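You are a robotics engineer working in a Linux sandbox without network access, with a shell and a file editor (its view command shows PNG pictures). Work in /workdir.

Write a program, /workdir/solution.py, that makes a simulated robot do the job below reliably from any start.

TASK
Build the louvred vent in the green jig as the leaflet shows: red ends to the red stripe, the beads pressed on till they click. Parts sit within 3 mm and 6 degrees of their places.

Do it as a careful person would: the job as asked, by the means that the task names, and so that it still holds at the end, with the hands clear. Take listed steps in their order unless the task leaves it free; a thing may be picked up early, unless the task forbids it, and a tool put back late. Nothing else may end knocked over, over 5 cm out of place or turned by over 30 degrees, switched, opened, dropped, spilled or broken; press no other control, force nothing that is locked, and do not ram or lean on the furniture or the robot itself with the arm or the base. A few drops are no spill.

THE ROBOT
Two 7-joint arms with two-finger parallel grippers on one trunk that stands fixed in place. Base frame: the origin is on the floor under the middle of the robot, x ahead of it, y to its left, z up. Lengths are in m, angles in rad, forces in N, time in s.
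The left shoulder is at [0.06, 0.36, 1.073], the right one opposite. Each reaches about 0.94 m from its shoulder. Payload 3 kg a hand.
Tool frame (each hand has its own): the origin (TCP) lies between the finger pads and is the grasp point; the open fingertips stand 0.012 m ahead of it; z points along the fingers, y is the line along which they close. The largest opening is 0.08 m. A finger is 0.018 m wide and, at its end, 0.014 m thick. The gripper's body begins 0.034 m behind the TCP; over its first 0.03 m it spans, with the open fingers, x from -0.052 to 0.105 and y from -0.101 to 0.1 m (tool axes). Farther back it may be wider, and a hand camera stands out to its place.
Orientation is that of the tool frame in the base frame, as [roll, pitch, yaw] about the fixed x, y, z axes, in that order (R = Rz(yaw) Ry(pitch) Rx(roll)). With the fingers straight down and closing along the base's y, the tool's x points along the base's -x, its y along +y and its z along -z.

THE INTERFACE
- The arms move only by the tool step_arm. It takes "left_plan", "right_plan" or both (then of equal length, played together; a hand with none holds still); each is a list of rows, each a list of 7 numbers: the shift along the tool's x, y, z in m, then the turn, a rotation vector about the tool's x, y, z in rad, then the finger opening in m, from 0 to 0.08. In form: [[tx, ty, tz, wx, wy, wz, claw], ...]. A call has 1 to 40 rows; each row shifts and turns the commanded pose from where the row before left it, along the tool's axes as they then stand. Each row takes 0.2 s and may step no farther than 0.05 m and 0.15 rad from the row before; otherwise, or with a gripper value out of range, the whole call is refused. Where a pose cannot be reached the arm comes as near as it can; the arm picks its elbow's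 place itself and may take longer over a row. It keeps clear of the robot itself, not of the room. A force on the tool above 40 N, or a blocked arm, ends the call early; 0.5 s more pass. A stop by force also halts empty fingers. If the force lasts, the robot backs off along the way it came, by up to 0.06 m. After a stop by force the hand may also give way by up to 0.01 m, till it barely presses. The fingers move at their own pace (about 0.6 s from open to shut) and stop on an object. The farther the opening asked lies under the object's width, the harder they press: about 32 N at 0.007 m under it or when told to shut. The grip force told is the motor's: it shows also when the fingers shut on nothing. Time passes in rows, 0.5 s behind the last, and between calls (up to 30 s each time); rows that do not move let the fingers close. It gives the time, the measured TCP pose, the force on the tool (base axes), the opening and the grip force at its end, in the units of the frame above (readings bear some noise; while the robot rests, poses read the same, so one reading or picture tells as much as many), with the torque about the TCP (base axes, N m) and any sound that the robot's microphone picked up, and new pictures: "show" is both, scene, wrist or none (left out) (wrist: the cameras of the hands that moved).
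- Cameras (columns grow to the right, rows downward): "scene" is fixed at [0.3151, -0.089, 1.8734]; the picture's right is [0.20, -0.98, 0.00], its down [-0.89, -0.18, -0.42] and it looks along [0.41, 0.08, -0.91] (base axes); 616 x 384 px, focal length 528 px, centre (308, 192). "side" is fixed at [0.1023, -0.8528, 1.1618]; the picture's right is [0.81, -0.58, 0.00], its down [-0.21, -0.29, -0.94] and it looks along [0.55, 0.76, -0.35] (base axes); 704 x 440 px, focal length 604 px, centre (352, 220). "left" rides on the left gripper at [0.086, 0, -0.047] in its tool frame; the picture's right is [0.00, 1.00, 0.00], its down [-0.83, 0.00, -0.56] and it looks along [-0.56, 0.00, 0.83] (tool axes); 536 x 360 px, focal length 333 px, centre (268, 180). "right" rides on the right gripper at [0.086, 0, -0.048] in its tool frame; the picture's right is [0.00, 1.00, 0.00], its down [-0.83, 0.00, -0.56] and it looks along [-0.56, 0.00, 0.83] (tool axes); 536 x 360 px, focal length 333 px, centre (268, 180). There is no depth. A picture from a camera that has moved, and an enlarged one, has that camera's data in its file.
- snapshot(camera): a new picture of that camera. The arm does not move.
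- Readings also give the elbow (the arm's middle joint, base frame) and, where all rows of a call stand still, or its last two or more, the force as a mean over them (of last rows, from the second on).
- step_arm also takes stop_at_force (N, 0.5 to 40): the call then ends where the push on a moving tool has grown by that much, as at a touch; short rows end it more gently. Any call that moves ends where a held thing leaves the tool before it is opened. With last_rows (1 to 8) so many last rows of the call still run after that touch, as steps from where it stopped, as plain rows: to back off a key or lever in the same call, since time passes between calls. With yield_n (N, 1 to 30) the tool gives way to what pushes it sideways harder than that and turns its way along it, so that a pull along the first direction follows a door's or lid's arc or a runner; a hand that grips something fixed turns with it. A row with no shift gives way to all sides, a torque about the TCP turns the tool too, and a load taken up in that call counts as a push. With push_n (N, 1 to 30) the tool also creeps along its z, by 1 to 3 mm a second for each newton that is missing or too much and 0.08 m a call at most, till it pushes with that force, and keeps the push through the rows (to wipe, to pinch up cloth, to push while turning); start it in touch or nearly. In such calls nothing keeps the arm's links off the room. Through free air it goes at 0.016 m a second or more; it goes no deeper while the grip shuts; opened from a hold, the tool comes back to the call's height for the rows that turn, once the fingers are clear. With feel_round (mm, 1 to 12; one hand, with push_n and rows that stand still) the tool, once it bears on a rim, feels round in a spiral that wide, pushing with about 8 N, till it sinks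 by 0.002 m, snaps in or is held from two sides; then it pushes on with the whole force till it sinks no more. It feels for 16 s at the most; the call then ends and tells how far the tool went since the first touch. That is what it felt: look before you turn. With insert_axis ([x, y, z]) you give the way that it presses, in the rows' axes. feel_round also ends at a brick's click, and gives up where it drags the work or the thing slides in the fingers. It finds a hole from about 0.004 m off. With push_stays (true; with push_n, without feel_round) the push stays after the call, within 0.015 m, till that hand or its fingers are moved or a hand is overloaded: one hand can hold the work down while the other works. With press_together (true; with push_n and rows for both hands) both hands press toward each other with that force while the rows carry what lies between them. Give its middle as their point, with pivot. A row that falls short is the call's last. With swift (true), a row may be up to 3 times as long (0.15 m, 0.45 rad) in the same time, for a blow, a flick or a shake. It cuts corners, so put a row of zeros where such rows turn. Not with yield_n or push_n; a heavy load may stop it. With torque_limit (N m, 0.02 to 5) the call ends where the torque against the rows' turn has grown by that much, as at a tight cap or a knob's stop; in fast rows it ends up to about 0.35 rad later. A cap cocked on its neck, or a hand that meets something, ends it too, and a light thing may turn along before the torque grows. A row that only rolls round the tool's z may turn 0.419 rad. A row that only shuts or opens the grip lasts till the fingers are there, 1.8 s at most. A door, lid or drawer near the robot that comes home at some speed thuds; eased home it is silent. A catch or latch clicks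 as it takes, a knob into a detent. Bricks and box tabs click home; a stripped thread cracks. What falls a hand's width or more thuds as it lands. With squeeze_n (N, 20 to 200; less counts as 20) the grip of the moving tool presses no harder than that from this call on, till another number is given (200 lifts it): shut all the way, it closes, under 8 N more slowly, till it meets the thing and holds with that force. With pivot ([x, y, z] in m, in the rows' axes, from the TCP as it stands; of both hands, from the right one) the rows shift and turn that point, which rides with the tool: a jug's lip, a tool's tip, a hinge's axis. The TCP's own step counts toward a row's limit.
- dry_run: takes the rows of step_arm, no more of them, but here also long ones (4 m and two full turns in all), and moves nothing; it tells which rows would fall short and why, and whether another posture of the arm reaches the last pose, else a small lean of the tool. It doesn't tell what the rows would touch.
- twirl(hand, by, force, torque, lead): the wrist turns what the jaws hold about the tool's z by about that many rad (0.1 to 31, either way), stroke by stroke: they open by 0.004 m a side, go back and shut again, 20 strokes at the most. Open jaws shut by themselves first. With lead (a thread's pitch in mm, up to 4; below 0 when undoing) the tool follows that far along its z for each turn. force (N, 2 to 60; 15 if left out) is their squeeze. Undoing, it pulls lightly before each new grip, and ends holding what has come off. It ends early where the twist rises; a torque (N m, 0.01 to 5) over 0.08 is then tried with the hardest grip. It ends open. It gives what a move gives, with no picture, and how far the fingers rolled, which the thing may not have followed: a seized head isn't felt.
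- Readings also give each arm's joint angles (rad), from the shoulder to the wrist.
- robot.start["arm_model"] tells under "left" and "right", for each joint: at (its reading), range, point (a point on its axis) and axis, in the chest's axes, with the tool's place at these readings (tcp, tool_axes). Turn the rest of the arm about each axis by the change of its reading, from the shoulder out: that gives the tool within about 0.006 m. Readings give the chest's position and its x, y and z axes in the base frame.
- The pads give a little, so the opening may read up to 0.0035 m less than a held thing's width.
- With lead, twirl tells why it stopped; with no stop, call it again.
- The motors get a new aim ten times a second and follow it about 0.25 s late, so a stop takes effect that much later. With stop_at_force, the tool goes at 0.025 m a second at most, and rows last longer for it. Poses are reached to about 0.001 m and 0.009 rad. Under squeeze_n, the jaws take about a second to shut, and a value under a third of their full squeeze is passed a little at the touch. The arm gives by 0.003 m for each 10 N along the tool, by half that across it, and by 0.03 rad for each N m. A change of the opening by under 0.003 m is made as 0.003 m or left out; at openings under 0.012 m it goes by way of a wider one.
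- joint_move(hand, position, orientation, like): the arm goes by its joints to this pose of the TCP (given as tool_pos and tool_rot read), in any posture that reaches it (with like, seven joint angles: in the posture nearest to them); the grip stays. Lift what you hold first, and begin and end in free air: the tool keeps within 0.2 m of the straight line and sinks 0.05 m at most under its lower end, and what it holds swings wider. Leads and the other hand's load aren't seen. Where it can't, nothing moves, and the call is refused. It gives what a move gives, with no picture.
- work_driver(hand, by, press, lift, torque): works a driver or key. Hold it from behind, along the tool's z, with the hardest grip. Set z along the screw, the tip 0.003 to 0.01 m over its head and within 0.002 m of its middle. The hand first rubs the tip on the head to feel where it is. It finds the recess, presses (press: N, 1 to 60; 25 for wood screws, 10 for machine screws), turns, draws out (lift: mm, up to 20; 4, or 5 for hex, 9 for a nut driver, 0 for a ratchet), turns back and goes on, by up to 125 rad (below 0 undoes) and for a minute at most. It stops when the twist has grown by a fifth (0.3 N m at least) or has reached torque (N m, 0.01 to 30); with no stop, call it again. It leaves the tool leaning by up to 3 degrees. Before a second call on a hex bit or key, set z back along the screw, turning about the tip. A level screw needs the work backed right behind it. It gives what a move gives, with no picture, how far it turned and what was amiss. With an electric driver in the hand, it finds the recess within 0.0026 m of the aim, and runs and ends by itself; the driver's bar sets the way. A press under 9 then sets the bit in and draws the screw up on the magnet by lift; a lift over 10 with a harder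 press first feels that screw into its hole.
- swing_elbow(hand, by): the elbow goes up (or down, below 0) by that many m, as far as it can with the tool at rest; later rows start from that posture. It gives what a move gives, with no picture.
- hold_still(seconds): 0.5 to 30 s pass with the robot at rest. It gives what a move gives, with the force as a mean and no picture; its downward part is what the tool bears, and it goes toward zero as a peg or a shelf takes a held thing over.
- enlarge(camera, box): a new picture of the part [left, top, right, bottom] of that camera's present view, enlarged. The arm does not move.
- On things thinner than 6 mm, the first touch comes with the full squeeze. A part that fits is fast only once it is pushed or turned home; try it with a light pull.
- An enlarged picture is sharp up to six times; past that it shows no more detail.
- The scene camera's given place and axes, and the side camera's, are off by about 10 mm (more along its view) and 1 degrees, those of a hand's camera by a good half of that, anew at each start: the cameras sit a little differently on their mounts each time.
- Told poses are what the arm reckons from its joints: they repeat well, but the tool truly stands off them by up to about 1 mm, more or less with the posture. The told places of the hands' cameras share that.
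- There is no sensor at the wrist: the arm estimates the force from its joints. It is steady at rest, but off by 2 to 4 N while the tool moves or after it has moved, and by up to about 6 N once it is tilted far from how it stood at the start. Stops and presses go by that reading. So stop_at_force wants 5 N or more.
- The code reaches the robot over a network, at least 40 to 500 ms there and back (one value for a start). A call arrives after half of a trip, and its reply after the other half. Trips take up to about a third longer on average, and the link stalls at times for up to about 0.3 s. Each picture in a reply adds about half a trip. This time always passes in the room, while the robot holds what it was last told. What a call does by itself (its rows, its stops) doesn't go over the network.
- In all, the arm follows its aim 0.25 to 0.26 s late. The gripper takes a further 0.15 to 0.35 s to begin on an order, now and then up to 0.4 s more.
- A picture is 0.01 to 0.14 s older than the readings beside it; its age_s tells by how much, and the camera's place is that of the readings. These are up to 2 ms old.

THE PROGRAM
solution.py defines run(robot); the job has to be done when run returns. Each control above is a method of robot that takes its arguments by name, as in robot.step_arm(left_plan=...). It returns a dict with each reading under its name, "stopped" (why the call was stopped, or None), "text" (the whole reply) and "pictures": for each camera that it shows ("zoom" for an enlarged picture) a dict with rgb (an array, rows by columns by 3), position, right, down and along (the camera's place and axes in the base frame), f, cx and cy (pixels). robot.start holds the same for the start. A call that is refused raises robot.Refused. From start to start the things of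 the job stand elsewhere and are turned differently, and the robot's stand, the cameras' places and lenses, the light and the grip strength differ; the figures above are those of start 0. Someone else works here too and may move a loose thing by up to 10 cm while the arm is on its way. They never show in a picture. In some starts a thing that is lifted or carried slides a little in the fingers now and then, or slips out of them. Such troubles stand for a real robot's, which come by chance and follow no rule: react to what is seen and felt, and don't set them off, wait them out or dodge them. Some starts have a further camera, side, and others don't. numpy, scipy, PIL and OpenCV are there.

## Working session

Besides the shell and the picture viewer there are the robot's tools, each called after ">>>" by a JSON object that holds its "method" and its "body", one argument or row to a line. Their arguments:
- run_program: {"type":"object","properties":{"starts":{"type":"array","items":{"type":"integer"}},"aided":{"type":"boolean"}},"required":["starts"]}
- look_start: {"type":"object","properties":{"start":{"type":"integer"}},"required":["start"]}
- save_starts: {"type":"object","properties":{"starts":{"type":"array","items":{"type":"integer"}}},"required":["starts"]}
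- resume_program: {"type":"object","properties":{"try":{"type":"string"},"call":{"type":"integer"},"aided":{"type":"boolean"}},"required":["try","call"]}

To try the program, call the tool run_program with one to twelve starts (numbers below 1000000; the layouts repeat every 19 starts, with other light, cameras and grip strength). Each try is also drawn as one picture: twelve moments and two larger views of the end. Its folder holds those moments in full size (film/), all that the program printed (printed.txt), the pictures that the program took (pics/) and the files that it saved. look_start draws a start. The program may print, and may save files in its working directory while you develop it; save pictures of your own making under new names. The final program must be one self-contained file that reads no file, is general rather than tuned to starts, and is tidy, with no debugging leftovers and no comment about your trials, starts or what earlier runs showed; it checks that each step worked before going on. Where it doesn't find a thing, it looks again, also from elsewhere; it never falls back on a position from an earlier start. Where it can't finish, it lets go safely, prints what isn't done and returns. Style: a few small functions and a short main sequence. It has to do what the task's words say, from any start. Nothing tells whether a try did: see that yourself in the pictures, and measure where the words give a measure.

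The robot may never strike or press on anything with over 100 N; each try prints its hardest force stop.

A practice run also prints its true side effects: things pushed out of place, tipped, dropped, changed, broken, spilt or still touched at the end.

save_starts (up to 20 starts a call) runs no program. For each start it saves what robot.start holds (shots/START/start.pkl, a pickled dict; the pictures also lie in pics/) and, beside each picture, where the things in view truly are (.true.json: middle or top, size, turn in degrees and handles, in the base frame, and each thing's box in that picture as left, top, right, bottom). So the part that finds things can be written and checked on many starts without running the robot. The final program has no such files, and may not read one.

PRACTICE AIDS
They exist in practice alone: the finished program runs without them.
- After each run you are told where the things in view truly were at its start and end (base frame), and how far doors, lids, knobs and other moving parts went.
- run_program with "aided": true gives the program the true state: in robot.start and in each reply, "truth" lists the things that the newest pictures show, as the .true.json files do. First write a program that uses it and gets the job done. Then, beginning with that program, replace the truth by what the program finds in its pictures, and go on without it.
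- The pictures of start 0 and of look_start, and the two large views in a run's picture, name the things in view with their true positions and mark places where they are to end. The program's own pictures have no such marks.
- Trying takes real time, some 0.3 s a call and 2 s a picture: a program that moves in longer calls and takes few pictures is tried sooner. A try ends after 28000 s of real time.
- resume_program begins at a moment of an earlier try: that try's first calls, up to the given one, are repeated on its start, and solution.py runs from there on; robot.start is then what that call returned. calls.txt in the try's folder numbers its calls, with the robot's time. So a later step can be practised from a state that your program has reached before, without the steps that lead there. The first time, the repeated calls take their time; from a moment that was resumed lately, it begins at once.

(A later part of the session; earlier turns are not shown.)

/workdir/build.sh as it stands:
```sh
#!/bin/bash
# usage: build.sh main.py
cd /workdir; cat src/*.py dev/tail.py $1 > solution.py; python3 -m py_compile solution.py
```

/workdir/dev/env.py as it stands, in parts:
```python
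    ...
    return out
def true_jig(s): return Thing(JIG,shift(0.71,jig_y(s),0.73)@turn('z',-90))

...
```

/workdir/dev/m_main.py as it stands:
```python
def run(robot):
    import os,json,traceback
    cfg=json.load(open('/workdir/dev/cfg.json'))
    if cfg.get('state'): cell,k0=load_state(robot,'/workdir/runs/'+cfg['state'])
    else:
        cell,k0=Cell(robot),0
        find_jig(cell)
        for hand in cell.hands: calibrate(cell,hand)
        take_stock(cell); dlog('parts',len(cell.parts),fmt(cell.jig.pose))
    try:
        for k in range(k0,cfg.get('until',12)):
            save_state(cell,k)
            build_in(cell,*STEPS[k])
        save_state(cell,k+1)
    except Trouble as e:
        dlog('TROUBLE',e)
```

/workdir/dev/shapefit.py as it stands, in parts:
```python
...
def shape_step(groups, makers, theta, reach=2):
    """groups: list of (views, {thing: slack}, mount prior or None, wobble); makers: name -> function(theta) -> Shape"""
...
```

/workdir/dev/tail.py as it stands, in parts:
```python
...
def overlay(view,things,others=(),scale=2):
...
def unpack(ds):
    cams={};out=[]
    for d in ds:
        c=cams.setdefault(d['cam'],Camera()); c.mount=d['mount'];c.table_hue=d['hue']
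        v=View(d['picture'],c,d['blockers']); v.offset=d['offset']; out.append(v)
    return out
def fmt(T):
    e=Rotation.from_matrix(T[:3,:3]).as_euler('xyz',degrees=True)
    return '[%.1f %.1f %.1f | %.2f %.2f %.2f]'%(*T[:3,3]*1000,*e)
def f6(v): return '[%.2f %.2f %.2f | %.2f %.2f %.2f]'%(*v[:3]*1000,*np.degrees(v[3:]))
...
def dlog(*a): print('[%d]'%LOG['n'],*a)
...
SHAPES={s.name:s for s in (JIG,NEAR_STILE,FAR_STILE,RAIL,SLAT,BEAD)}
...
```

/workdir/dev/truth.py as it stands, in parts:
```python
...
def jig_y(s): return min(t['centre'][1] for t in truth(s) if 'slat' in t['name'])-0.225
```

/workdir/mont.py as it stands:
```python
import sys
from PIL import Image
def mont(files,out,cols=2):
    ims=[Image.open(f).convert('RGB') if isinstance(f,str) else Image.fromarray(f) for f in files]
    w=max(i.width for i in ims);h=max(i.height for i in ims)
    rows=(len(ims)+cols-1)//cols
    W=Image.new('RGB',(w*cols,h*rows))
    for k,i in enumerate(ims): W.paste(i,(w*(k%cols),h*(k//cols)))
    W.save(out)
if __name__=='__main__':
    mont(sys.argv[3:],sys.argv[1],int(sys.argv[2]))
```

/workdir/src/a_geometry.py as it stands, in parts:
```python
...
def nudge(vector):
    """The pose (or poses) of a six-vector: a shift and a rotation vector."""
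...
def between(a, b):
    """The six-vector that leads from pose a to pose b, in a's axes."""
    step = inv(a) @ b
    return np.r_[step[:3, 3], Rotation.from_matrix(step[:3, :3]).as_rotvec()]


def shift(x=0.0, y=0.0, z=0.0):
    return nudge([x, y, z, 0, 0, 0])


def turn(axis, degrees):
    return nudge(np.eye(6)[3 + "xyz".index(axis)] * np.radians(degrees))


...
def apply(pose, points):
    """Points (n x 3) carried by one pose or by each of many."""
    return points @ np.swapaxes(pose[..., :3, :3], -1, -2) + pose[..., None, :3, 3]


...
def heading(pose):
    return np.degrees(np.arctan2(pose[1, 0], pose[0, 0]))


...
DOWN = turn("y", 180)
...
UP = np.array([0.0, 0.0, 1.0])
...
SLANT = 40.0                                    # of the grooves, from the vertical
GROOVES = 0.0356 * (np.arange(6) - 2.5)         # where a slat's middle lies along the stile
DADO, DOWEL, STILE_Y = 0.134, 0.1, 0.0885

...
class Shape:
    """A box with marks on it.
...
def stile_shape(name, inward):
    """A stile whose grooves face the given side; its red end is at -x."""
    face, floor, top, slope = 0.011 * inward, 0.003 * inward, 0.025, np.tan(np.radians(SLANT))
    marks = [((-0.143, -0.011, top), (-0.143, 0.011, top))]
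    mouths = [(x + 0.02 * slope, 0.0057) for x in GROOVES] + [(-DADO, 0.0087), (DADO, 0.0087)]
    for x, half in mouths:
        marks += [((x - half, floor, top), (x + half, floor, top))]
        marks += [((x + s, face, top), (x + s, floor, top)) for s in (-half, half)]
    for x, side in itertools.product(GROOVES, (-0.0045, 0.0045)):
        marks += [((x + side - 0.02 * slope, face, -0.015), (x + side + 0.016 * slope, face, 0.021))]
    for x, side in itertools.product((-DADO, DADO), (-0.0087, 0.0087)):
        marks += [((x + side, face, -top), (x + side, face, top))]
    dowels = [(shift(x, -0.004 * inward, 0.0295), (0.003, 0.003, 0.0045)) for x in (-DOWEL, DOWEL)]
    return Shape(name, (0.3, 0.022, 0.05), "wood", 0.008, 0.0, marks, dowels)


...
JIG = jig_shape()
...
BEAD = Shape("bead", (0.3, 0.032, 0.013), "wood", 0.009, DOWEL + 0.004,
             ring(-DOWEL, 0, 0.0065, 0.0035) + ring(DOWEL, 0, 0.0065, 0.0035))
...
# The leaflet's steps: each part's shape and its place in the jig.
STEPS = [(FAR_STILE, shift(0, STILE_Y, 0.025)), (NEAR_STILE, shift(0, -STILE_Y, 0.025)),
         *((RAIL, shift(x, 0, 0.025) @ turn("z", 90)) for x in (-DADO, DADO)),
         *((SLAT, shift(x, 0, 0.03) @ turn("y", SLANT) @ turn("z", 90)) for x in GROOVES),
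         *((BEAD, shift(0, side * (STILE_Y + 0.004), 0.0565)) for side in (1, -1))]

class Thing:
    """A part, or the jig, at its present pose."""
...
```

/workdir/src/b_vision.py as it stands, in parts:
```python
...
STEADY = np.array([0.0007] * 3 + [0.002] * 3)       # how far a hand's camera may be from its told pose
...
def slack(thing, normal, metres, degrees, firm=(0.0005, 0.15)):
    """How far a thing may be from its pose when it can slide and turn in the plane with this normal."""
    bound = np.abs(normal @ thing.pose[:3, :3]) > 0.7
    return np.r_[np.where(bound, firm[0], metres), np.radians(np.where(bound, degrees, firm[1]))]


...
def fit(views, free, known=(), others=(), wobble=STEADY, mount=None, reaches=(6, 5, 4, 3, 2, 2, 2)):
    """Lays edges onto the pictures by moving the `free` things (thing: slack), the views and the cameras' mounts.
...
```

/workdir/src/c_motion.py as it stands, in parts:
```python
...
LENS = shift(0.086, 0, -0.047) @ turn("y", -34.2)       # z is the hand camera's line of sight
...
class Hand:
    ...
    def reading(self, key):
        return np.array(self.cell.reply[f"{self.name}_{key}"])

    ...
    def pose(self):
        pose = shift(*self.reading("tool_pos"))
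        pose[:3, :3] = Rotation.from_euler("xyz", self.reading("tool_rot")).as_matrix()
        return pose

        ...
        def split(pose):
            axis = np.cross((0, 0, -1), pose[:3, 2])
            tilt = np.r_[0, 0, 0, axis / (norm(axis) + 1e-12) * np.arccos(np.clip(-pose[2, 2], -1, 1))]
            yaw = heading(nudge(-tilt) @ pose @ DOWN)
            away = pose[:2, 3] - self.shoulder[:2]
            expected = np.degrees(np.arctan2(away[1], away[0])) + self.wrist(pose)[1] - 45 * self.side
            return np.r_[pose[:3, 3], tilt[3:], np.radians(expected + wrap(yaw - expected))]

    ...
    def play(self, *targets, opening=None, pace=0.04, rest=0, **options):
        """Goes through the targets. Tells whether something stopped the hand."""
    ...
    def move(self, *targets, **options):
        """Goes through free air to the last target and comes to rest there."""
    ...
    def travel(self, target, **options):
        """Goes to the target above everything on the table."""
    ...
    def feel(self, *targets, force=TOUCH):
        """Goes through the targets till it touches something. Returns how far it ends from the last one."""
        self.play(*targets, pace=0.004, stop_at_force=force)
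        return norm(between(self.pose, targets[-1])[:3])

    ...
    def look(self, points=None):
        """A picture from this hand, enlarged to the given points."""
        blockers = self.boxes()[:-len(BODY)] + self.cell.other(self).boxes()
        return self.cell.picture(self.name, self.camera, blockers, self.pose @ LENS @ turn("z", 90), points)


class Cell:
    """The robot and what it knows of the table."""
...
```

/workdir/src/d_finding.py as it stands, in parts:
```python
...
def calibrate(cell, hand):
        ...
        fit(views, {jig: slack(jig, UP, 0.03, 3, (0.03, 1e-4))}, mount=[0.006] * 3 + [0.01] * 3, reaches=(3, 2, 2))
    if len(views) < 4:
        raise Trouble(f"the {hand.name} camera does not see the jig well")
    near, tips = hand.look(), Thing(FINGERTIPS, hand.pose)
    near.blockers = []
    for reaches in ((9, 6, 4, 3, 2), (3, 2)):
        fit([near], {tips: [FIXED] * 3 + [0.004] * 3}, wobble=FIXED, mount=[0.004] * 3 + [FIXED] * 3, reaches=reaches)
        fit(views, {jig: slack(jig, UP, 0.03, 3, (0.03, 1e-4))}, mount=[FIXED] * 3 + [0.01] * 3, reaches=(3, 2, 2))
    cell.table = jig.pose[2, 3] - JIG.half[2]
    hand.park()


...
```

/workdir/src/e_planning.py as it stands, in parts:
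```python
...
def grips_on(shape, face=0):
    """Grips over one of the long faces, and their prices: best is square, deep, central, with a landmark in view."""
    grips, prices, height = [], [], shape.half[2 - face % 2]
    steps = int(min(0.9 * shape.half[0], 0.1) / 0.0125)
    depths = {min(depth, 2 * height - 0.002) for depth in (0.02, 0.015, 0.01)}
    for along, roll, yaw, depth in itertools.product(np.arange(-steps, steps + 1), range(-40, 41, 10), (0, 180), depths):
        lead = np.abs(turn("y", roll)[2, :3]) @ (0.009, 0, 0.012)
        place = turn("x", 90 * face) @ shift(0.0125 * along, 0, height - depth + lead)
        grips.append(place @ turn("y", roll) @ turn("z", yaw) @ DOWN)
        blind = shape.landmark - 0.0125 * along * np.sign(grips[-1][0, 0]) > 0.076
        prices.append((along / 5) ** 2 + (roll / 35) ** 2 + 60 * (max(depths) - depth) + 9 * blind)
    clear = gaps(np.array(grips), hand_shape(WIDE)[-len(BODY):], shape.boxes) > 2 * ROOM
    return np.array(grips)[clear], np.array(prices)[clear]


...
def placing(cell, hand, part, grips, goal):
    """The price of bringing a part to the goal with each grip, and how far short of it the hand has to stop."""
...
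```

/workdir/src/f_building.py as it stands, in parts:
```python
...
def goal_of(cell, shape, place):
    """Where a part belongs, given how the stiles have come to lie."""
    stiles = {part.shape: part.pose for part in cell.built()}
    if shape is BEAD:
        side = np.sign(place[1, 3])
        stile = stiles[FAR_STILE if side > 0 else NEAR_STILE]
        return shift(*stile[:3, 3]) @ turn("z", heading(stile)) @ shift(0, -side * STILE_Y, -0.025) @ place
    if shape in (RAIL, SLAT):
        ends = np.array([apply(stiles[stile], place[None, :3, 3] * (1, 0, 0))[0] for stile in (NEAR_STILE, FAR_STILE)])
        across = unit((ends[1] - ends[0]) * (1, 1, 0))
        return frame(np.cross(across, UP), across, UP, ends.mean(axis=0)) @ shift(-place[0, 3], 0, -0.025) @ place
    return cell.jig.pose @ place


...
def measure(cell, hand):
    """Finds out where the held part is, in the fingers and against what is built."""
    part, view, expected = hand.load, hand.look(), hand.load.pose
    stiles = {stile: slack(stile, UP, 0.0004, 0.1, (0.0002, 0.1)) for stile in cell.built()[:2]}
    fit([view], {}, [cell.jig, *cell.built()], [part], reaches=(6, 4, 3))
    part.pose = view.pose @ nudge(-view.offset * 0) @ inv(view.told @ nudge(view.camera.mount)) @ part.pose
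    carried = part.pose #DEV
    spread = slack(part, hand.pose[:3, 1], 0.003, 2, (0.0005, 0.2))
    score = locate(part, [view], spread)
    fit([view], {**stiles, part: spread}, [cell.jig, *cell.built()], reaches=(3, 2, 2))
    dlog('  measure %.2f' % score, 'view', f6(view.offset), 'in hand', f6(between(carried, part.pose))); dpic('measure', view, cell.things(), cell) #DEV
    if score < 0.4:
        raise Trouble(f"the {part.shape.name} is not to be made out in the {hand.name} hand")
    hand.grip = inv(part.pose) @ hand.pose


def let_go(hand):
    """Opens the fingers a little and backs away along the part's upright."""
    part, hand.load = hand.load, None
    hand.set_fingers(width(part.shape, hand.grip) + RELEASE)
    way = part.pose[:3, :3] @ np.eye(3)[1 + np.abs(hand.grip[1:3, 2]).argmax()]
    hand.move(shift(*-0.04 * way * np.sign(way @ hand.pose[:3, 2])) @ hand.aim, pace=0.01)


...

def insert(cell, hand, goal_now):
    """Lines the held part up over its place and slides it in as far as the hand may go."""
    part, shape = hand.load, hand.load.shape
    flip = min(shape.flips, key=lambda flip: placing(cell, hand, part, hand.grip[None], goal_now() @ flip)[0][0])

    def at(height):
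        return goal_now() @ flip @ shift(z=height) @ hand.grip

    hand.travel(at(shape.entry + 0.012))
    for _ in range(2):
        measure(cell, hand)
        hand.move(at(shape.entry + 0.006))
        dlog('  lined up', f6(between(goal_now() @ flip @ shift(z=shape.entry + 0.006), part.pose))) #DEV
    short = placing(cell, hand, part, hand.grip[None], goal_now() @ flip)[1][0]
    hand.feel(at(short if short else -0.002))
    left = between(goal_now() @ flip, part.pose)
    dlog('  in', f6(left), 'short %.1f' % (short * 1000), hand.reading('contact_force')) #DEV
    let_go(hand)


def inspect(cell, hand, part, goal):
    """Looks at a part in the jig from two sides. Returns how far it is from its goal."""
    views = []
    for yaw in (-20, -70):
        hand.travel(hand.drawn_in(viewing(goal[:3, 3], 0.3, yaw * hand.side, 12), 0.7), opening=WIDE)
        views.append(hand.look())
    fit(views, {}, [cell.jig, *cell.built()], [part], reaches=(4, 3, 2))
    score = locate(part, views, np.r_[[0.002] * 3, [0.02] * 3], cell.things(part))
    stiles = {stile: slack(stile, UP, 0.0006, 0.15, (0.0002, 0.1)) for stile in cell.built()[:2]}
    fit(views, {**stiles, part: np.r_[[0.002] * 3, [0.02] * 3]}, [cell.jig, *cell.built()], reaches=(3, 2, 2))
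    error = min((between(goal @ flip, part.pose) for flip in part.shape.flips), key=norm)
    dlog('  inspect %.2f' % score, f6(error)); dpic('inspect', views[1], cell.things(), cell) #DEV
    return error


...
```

View /workdir/pics/m.png

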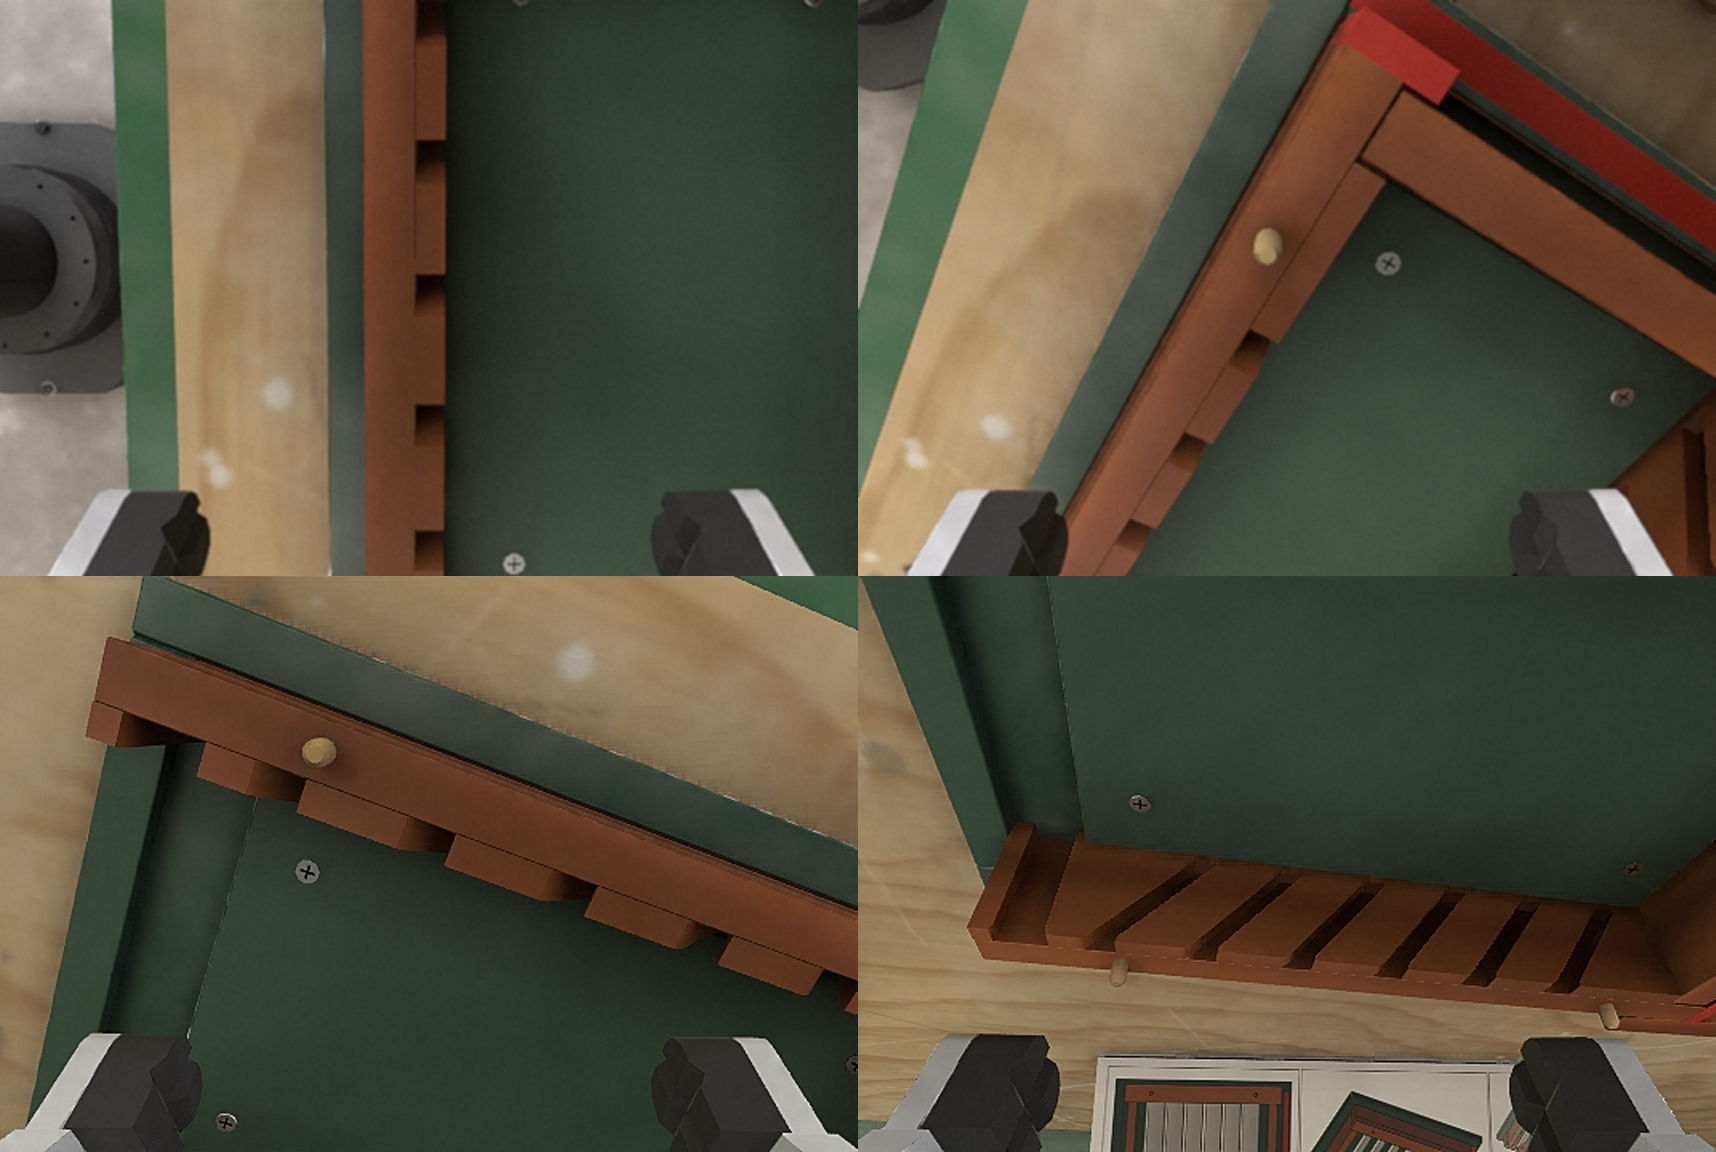

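```bash
cd /workdir && cat > t.py <<'E'
exec(open('dev/env.py').read()); exec(open('dev/shapefit.py').read())
N='m0 m1 g0 g1 pitch d0 d1 floor red bevtop bevside rbev rlen rw'.split()
th=np.array([11.1,22.5,-4.5,4.5,35.6,125.3,142.7,3,143,0,0,0,0,0])/1000
def mk_stile(name,inward):
    def make(t):
        m0,m1,g0,g1,pitch,d0,d1,fl,red,bt,bs=t[:11]
        face,floor,top,slope=0.011*inward,fl*inward,0.025,np.tan(np.radians(SLANT)); G=pitch*(np.arange(6)-2.5)
        marks=[((-red,-0.011,top),(-red,0.011,top))]
        for a,b in [(x+m0,x+m1) for x in G]+[(d0,d1),(-d1,-d0)]:
            marks+=[((a,floor,top),(b,floor,top))]+[((s,face,top),(s,floor,top)) for s in (a,b)]
        for x,side in itertools.product(G,(g0,g1)): marks+=[((x+side-0.02*slope,face,-0.015),(x+side+0.014*slope,face,0.019))]
        for x in (d0,d1,-d0,-d1): marks+=[((x,face,-top),(x,face,top))]
        fix=[(np.array(a),np.array(b)) for a,b in marks]
        s=stile_shape(name,inward); E=s.pieces[:s.first_mark].copy()
        P=np.concatenate([np.stack([np.linspace(a,b,n+1)[:-1],np.linspace(a,b,n+1)[1:]],1) for (a,b) in fix for n in [1 if norm(b-a)<0.019 else 4]])
        back=(E[...,1]*inward<-0.0109).all(axis=1)&(E[...,2]>0.0249).all(axis=1)
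        E[back,:,2]-=bt; E[back,:,1]+=bs*inward
        s.pieces=np.concatenate([E,P]); return s
    return make
def mk_rail(t):
    s=Shape('end rail',(0.169,0.016,0.05),'wood'); top=(s.pieces[...,2]>0.0249).all(axis=1)
    s.pieces[top,:,2]-=t[11]; s.pieces[...,0]*=1-t[12]/0.0845; s.pieces[...,1]*=1-t[13]/0.008; return s
D=pickle.load(open('runs/012_start1/x.pkl','rb')); G=[]
for h,dz in (('left',0.0007),('right',0)):
    V=unpack(D[h]); T=[Thing(SHAPES[n],p) for n,p,b in D['things'] if b or n=='jig']
    T[0].pose[2,3]=0.731+dz
    for t in T[1:]: t.pose=shift(*t.pose[:2,3],0.757+dz)@turn('z',heading(t.pose))
    free={t:slack(t,UP,0.001,0.2,(0.0003,0.03)) for t in T}
    fit(V,free,reaches=(6,4,3,2,2))
    G.append((V,free,None,STEADY))
for it in range(4):
    th,sd=shape_step(G,{'near stile':mk_stile('near stile',1),'far stile':mk_stile('far stile',-1),'end rail':mk_rail},th,3 if it<2 else 2)
    print(' '.join('%s %.2f'%(n,1000*v) for n,v in zip(N,th)))
print((sd*1000).round(2))
for V,free,_,_ in G:
    print([fmt(t.pose) for t in free]); print([f6(v.offset) for v in V[:5]])
V,free=G[0][:2]; W,f2=G[1][:2]
mont([overlay(V[4],free),overlay(V[6],free),overlay(W[5],f2),overlay(W[7],f2)],'pics/m.png',2)
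E
python3 t.py
```

```text
m0 11.66 m1 22.87 g0 -3.94 g1 5.13 pitch 35.86 d0 125.49 d1 142.73 floor 2.88 red 142.83 bevtop 0.25 bevside -0.07 rbev 0.19 rlen 0.00 rw 0.12
m0 11.83 m1 23.26 g0 -3.81 g1 5.31 pitch 35.97 d0 125.61 d1 142.72 floor 2.86 red 142.79 bevtop 0.30 bevside -0.08 rbev 0.26 rlen -0.00 rw 0.14
m0 11.90 m1 23.44 g0 -3.77 g1 5.35 pitch 35.99 d0 125.70 d1 142.65 floor 2.86 red 142.76 bevtop 0.31 bevside -0.07 rbev 0.32 rlen -0.00 rw 0.15
m0 11.94 m1 23.51 g0 -3.75 g1 5.37 pitch 36.00 d0 125.72 d1 142.58 floor 2.86 red 142.74 bevtop 0.31 bevside -0.07 rbev 0.37 rlen -0.00 rw 0.15
[0.06 0.06 0.07 0.07 0.02 0.07 0.08 0.04 0.08 0.05 0.03 0.26 3.   0.03]
['[708.6 -1.0 731.6 | 0.06 0.03 -90.05]', '[796.9 -1.4 757.3 | -0.03 -0.01 -90.07]', '[621.0 -0.4 757.3 | 0.02 0.04 -90.13]', '[709.4 132.6 757.0 | -0.01 -0.01 -0.48]']
['[0.72 1.10 -0.23 | 0.12 -0.06 -0.02]', '[-0.45 0.48 -0.15 | 0.00 0.04 0.04]', '[-1.26 0.68 0.18 | 0.06 0.04 0.02]', '[0.34 1.10 0.25 | 0.08 0.03 0.02]', '[-0.56 0.73 0.99 | -0.01 -0.01 0.02]']
['[708.9 -0.2 730.3 | -0.02 0.03 -90.13]', '[797.3 -0.9 756.0 | -0.03 0.07 -90.14]', '[621.4 0.3 756.3 | -0.01 0.14 -90.19]', '[709.4 133.4 755.8 | -0.02 0.00 -0.53]']
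['[-0.03 0.86 -0.19 | 0.03 -0.04 -0.02]', '[-0.05 0.51 -0.12 | 0.03 -0.03 -0.11]', '[0.75 0.11 0.12 | 0.07 -0.10 -0.03]', '[-0.72 -0.07 -0.06 | 0.01 0.07 0.04]', '[0.06 0.14 -0.10 | 0.00 0.03 -0.03]']
```

```bash
cd /workdir && python3 - <<'E'
p='src/a_geometry.py'; s=open(p).read()
s=s.replace("GROOVES = 0.0356 *","GROOVES = 0.036 *").replace("DADO, DOWEL, STILE_Y = 0.134,","DADO, DOWEL, STILE_Y = 0.1341,")
s=s.replace("0.003 * inward, 0.025","0.0029 * inward, 0.025").replace("(x + 0.02 * slope, 0.0057)","(x + 0.021 * slope, 0.0058)").replace("0.0087","0.0085")
s=s.replace("(-0.0045, 0.0045)):\n        marks += [((x + side - 0.02 * slope, face, -0.015), (x + side + 0.016 * slope, face, 0.021))]","(-0.0046, 0.0046)):\n        marks += [((x + side - 0.02 * slope, face, -0.016), (x + side + 0.015 * slope, face, 0.019))]")
s=s.replace("STILE_Y, 0.025)","STILE_Y, LEVEL)").replace("shift(x, 0, 0.025)","shift(x, 0, LEVEL)").replace("shift(x, 0, 0.03)","shift(x, 0, LEVEL + 0.004)").replace("0.004), 0.0565)","0.004), LEVEL + 0.0315)")
s=s.replace("DADO, DOWEL, STILE_Y =","LEVEL, FOOT = 0.026, 0.009                      # from the jig's middle up to a stile's, and down to the table\nDADO, DOWEL, STILE_Y =")
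open(p,'w').write(s)
p='src/d_finding.py'; s=open(p).read(); s=s.replace("jig.pose[2, 3] - JIG.half[2]","jig.pose[2, 3] - FOOT"); open(p,'w').write(s)
p='src/f_building.py'; s=open(p).read(); s=s.replace("-0.025) @ place","-LEVEL) @ place"); open(p,'w').write(s)
p='dev/env.py'; s=open(p).read(); s=s.replace("jig_y(s),0.73)","jig_y(s),0.731)"); open(p,'w').write(s)
E
grep -n "0.0046\|LEVEL" src/*.py | cut -c1-170
cat > dev/m_x.py <<'E'
def run(robot):
    cell=Cell(robot); h=cell.right
    P=shift(0.6,-0.2,0.95)@turn('z',70)@turn('y',13)@DOWN
    h.move(P); P0=h.pose; print(f6(between(P,P0)))
    def go(T):
        h.play(T,rest=2); return h.pose
    print('x',[tuple(((go(shift(0.0003*i)@P)-P0)[:3,3]*1000).round(1).tolist()) for i in (*range(1,9),*range(7,-1,-1))])
    def rv(T): return tuple(np.degrees(Rotation.from_matrix(T[:3,:3]@P0[:3,:3].T).as_rotvec()).round(2).tolist())
    print('yaw',[rv(go(shift(*P[:3,3])@turn('z',0.15*i)@shift(*-P[:3,3])@P)) for i in (*range(1,9),*range(7,-1,-1))])
    rg=np.random.default_rng(0)
    for i in range(6):
        h.play(P@nudge(rg.normal(size=6)*([.005]*3+[.03]*3)),P,rest=2); print(f6(between(P,h.pose)),h.reading('tool_pos'),h.reading('tool_rot'))
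E
./build.sh dev/m_x.py
```

```text
src/a_geometry.py:77:LEVEL, FOOT = 0.026, 0.009                      # from the jig's middle up to a stile's, and down to the table
src/a_geometry.py:130:    for x, side in itertools.product(GROOVES, (-0.0046, 0.0046)):
src/a_geometry.py:159:STEPS = [(FAR_STILE, shift(0, STILE_Y, LEVEL)), (NEAR_STILE, shift(0, -STILE_Y, LEVEL)),
src/a_geometry.py:160:         *((RAIL, shift(x, 0, LEVEL) @ turn("z", 90)) for x in (-DADO, DADO)),
src/a_geometry.py:161:         *((SLAT, shift(x, 0, LEVEL + 0.004) @ turn("y", SLANT) @ turn("z", 90)) for x in GROOVES),
src/a_geometry.py:162:         *((BEAD, shift(0, side * (STILE_Y + 0.004), LEVEL + 0.0315)) for side in (1, -1))]
src/f_building.py:11:        return shift(*stile[:3, 3]) @ turn("z", heading(stile)) @ shift(0, -side * STILE_Y, -LEVEL) @ place
src/f_building.py:15:        return frame(np.cross(across, UP), across, UP, ends.mean(axis=0)) @ shift(-place[0, 3], 0, -LEVEL) @ place
```

>>> {"method": "resume_program", "body": {
  "try": "011_start1",
  "call": 1
}}

```text
start 1: the program ran to its end; ended at 44 s after 39 calls; force stops 0; side effects: none; picture: runs/013_start1/film.png
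truly, at the start (base frame, m): near stile middle [0.741, -0.212, 0.751], turned 8.0 degrees; far stile middle [0.679, -0.287, 0.751], turned 3.0 degrees; end rail middle [0.82, 0.437, 0.747], turned 143.0 degrees; end rail middle [0.835, 0.218, 0.747], turned 2.0 degrees; louvre slat middle [0.655, 0.405, 0.751], turned -90.0 degrees; louvre slat middle [0.655, 0.369, 0.751], turned -90.0 degrees; louvre slat middle [0.655, 0.333, 0.751], turned -90.0 degrees; louvre slat middle [0.655, 0.297, 0.751], turned -90.0 degrees; louvre slat middle [0.655, 0.261, 0.751], turned -90.0 degrees; louvre slat middle [0.655, 0.225, 0.751], turned -90.0 degrees; face bead middle [0.753, -0.361, 0.728], turned -2.0 degrees; face bead middle [0.699, -0.484, 0.728], turned -178.0 degrees
truly, at the end (base frame, m): near stile middle [0.741, -0.212, 0.751], turned 8.0 degrees; far stile middle [0.679, -0.287, 0.751], turned 3.0 degrees; end rail middle [0.82, 0.437, 0.747], turned 143.0 degrees; end rail middle [0.835, 0.218, 0.747], turned 2.0 degrees; louvre slat middle [0.655, 0.405, 0.751], turned -90.0 degrees; louvre slat middle [0.655, 0.369, 0.751], turned -90.0 degrees; louvre slat middle [0.655, 0.333, 0.751], turned -90.0 degrees; louvre slat middle [0.655, 0.297, 0.751], turned -90.0 degrees; louvre slat middle [0.655, 0.261, 0.751], turned -90.0 degrees; louvre slat middle [0.655, 0.225, 0.751], turned -90.0 degrees; face bead middle [0.753, -0.361, 0.728], turned -2.0 degrees; face bead middle [0.699, -0.484, 0.728], turned -178.0 degrees
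[0.07 -0.44 -0.09 | 0.09 -0.22 0.01]
x [(0.1, 0.1, 0.1), (0.0, 0.1, 0.1), (0.1, 0.1, 0.1), (1.3, 0.0, 0.0), (1.3, 0.1, 0.0), (1.3, 0.1, 0.0), (1.3, 0.1, 0.0), (2.7, 0.0, -0.2), (2.7, 0.0, -0.1), (1.2, -0.1, 0.0), (1.2, -0.1, -0.1), (1.2, -0.1, 0.0), (1.2, -0.1, 0.0), (0.6, -0.3, -0.1), (0.6, -0.3, -0.1), (-0.2, 0.6, 0.1)]
yaw [(0.0, -0.0, -0.11), (0.0, -0.0, -0.11), (0.0, -0.0, 0.4), (0.0, -0.0, 0.4), (0.0, -0.0, 0.4), (0.0, 0.0, 0.92), (0.0, 0.0, 0.92), (0.0, 0.0, 0.92), (0.0, 0.0, 0.92), (0.0, 0.0, 0.92), (0.0, 0.0, 0.92), (0.0, -0.0, 0.4), (0.0, -0.0, 0.4), (0.0, -0.0, 0.4), (0.0, -0.0, -0.11), (0.0, -0.0, -0.11)]
[0.00 -0.22 0.10 | 0.06 -0.11 0.12] [ 0.6002 -0.2001  0.9499] [-3.14  -0.225 -1.922]
[-0.24 0.23 -0.47 | -0.09 -0.34 0.01] [ 0.5999 -0.1996  0.9504] [ 3.14  -0.221 -1.92 ]
[-0.43 -0.24 -0.41 | -0.09 -0.17 0.01] [ 0.6004 -0.1996  0.9503] [ 3.14  -0.224 -1.92 ]
[0.32 0.09 0.18 | 0.03 -0.34 -0.05] [ 0.5998 -0.2003  0.9499] [ 3.142 -0.221 -1.919]
[-0.57 -0.20 -0.23 | 0.03 -0.34 -0.05] [ 0.6004 -0.1995  0.9501] [ 3.142 -0.221 -1.919]
[-0.15 0.16 -0.03 | -0.00 0.06 0.12] [ 0.5999 -0.1998  0.95  ] [ 3.142 -0.228 -1.922]
```

```bash
cd /workdir && python3 - <<'E'
p='src/f_building.py'; s=open(p).read()
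a=s.index('def insert'); b=s.index('def inspect')
s=s[:a]+'''def corner_first(shape, towards):
    """Poses that lead a part into a tight seat: its lowest corner goes in, runs against both walls, the rest follows.

    `towards` tells which corner, by its signs along the part's x and y.
    """
    signs = np.sign(towards[:2])
    corner = shift(*signs * shape.half[:2], -shape.half[2])
    pitch, roll = np.degrees(0.002 / shape.half[:2]) * signs * (1, -1)
    steps = ((-1, -2, 4, 1, 1), (-1, -2, -2, 1, 1), (1.3, -2, -2, 1, 1), (1.3, -2, -2, 0, 1), (1, 1.2, -2, 0, 1),
             (1, 1.2, -2, 0, 0), (0, 0, -4, 0, 0))
    return [shift(*0.001 * signs * (x, y), shape.entry + 0.001 * z)
            @ corner @ turn("y", pitch * a) @ turn("x", roll * b) @ inv(corner) for x, y, z, a, b in steps]


def insert(cell, hand, goal_now):
    """Lines the held part up over its place and slides it in as far as the hand may go."""
    part, shape = hand.load, hand.load.shape
    flip = min(shape.flips, key=lambda flip: placing(cell, hand, part, hand.grip[None], goal_now() @ flip)[0][0])
    hand.travel(goal_now() @ flip @ shift(z=shape.entry + 0.012) @ hand.grip)
    measure(cell, hand)
    goal = goal_now() @ flip
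    way = [shift(z=shape.entry + 0.004)]
    if shape.colour == "wood" and shape is not BEAD:
        way = corner_first(shape, apply(inv(goal), hand.shoulder[None])[0])
    hand.move(goal @ way[0] @ hand.grip)
    dlog('  lined up', f6(between(goal @ way[0], part.pose))) #DEV
    short = placing(cell, hand, part, hand.grip[None], goal)[1][0]
    hand.feel(*(goal @ pose @ hand.grip for pose in [*way[1:], shift(z=short or -0.002)]), force=10)
    left = between(goal, part.pose)
    dlog('  in', f6(left), 'short %.1f' % (short * 1000), hand.reading('contact_force')) #DEV
    let_go(hand)


'''+s[b:]
s=s.replace('''    part.pose = view.pose @ nudge(-view.offset * 0) @ inv(view.told @ nudge(view.camera.mount)) @ part.pose
''','''    part.pose = view.pose @ inv(view.told @ nudge(view.camera.mount)) @ part.pose
''').replace("part, view, expected = hand.load, hand.look(), hand.load.pose","part, view = hand.load, hand.look()")
s=s.replace("    return cell.jig.pose @ place\n","    return cell.jig.pose @ shift(y=0.0005 * np.sign(place[1, 3])) @ place\n")
open(p,'w').write(s)
p='src/e_planning.py'; s=open(p).read()
s=s.replace('''        prices.append((along / 5) ** 2 + (roll / 35) ** 2 + 60 * (max(depths) - depth) + 9 * blind)''','''        cramped = max(0, height + 0.035 - (turn("x", -90 * face) @ grips[-1] @ LENS)[2, 3])
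        prices.append((along / 5) ** 2 + (roll / 35) ** 2 + 60 * (max(depths) - depth) + 9 * blind + 80 * cramped)''')
open(p,'w').write(s)
E
echo '{"until":10}' > dev/cfg.json; ./build.sh dev/m_main.py
```

```text
(no output)
```

>>> {"method": "run_program", "body": {
  "starts": [1]
}}

```text
start 1: the program ran to its end; ended at 284 s after 151 calls; force stops 0; side effects: none; picture: runs/014_start1/film.png
truly, at the start (base frame, m): near stile middle [0.741, -0.212, 0.751], turned 8.0 degrees; far stile middle [0.679, -0.287, 0.751], turned 3.0 degrees; end rail middle [0.82, 0.437, 0.747], turned 143.0 degrees; end rail middle [0.835, 0.218, 0.747], turned 2.0 degrees; louvre slat middle [0.655, 0.405, 0.751], turned -90.0 degrees; louvre slat middle [0.655, 0.369, 0.751], turned -90.0 degrees; louvre slat middle [0.655, 0.333, 0.751], turned -90.0 degrees; louvre slat middle [0.655, 0.297, 0.751], turned -90.0 degrees; louvre slat middle [0.655, 0.261, 0.751], turned -90.0 degrees; louvre slat middle [0.655, 0.225, 0.751], turned -90.0 degrees; face bead middle [0.753, -0.361, 0.728], turned -2.0 degrees; face bead middle [0.699, -0.484, 0.728], turned -178.0 degrees
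truly, at the end (base frame, m): near stile middle [0.622, 0.001, 0.761], turned -90.0 degrees; far stile middle [0.798, -0.002, 0.765], turned -90.0 degrees; end rail middle [0.71, 0.133, 0.757], turned 89.0 degrees; end rail middle [0.71, -0.135, 0.757], turned 89.0 degrees; louvre slat middle [0.711, 0.09, 0.761], turned -91.0 degrees; louvre slat middle [0.711, 0.054, 0.762], turned -90.0 degrees; louvre slat middle [0.655, 0.333, 0.751], turned -90.0 degrees; louvre slat middle [0.655, 0.297, 0.751], turned -90.0 degrees; louvre slat middle [0.655, 0.261, 0.751], turned -90.0 degrees; louvre slat middle [0.655, 0.225, 0.751], turned -90.0 degrees; face bead middle [0.753, -0.361, 0.728], turned -2.0 degrees; face bead middle [0.699, -0.484, 0.728], turned -178.0 degrees
-0.08 -0.07 0.20]
[58]    ! ['stopped in row 14 (right hand): touch']
[58]   in [0.09 -0.66 3.59 | 0.07 -0.50 -0.03] short 0.0 [-0.5 -0.1  1.2]
[64]   inspect 0.91 [4.50 -0.69 3.99 | 0.03 -1.46 0.09]
[64] == step 1 t=120
[64] pick right near stile 0/0/+/17 skew 0 open 50
[66]   seen 0.89 [-0.65 0.61 -2.23 | -0.00 -0.02 0.09]
[72]   measure 0.71 view [0.11 0.13 0.19 | -0.00 0.03 -0.02] in hand [2.96 0.48 -0.20 | -0.02 0.48 0.08]
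[73]   lined up [0.81 -0.07 -0.31 | 0.12 -0.23 0.17]
[74]    ! ['stopped in row 14 (right hand): touch']
[74]   in [1.30 1.11 4.07 | 0.28 -0.49 -0.07] short 0.0 [ 1.6 -1.   3. ]
[80]   inspect 0.86 [2.33 0.70 3.93 | 0.02 -1.36 0.06]
[80] == step 2 t=153
[80] pick left end rail -12/0/-/17 skew 0 open 44
[84]   seen 0.90 [-0.89 -0.63 0.55 | 0.00 -0.08 0.07]
[91]   measure 0.85 view [0.73 -0.28 0.52 | 0.11 0.22 -0.07] in hand [-0.41 -0.70 -0.14 | 0.06 0.76 0.06]
[92]   lined up [0.68 0.24 0.51 | 0.04 -0.13 0.27]
[93]    ! ['stopped in row 25 (left hand): touch']
[93]   in [0.64 0.94 14.74 | -0.20 -0.88 -0.13] short 0.0 [-1.   0.8  0.7]
[99]   inspect 0.64 [0.24 1.85 1.78 | -1.48 -0.11 -0.14]
[99] == step 3 t=189
[99] pick left end rail 50/0/+/17 skew 0 open 44
[101]   seen 0.91 [-0.69 -1.27 -1.44 | -0.01 0.00 0.15]
[107]   measure 0.80 view [0.72 0.27 0.68 | 0.18 0.05 -0.00] in hand [1.96 0.27 1.32 | -0.02 -0.18 0.06]
[108]   lined up [-0.70 0.02 0.65 | 0.04 0.21 0.10]
[109]    ! ['stopped in row 23 (left hand): touch']
[109]   in [-1.29 0.34 22.43 | -0.14 0.18 0.07] short 0.0 [-1.9  0.5 -0.1]
[117]   inspect 0.59 [-2.12 -7.82 15.25 | -3.46 2.50 1.03]
[117] == step 4 t=221
[117] pick left slat -12/0/-/20 skew 0 open 34
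[120]   seen 0.88 [0.44 -0.21 -0.12 | 0.00 0.03 0.06]
[126]   measure 0.82 view [-0.12 0.16 0.57 | 0.12 0.01 -0.04] in hand [-0.66 -0.02 1.38 | 0.06 0.07 -0.01]
[127]   lined up [0.81 0.68 -0.43 | 0.21 0.14 0.15]
[128]   in [1.18 0.96 1.27 | 0.16 0.22 0.23] short 0.0 [ 0.4 -4.2  6.7]
[135]   inspect 0.95 [1.17 1.32 -0.75 | -2.00 -0.26 0.35]
[135] == step 5 t=254
[135] pick left slat -25/0/-/16 skew 0 open 18
[137]   seen 0.89 [0.59 0.07 -0.98 | -0.01 -0.00 -0.15]
[143]   measure 0.80 view [0.78 0.57 0.01 | 0.19 -0.11 -0.13] in hand [-0.72 -0.06 3.48 | 0.07 -0.97 -0.02]
[144]   lined up [0.06 0.61 -0.14 | 0.34 -0.17 0.13]
[145]   in [-0.29 -0.13 5.15 | -0.17 -0.26 0.21] short 4.0 [-1.7 -2.4  4.6]
[151]   inspect 0.76 [-0.76 0.42 0.08 | -2.72 0.60 -1.06]
[151] == step 6 t=284
[151] TROUBLE no slat is in sight and in reach
```

```bash
cd /workdir/runs/014_start1 && head -12 printed.txt; python3 ../../mont.py ../../pics/m.png 2 d002_measure.jpg d003_inspect.jpg d005_measure.jpg d014_measure.jpg
```

```text
[48] parts 12 [708.9 0.1 729.8 | -0.00 -0.00 -89.82]
[48] == step 0 t=80
[48] pick right far stile 12/30/-/20 skew 0 open 50
[50]   seen 0.87 [-3.42 -0.03 -0.15 | -0.28 -0.21 -0.00]
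[56]   measure 0.73 view [0.06 0.01 -0.04 | -0.00 0.01 -0.01] in hand [-0.22 -0.63 -1.34 | 0.04 0.23 0.03]
[57]   lined up [-0.34 0.00 0.62 | -0.08 -0.07 0.20]
[58]    ! ['stopped in row 14 (right hand): touch']
[58]   in [0.09 -0.66 3.59 | 0.07 -0.50 -0.03] short 0.0 [-0.5 -0.1  1.2]
[64]   inspect 0.91 [4.50 -0.69 3.99 | 0.03 -1.46 0.09]
[64] == step 1 t=120
[64] pick right near stile 0/0/+/17 skew 0 open 50
[66]   seen 0.89 [-0.65 0.61 -2.23 | -0.00 -0.02 0.09]
```

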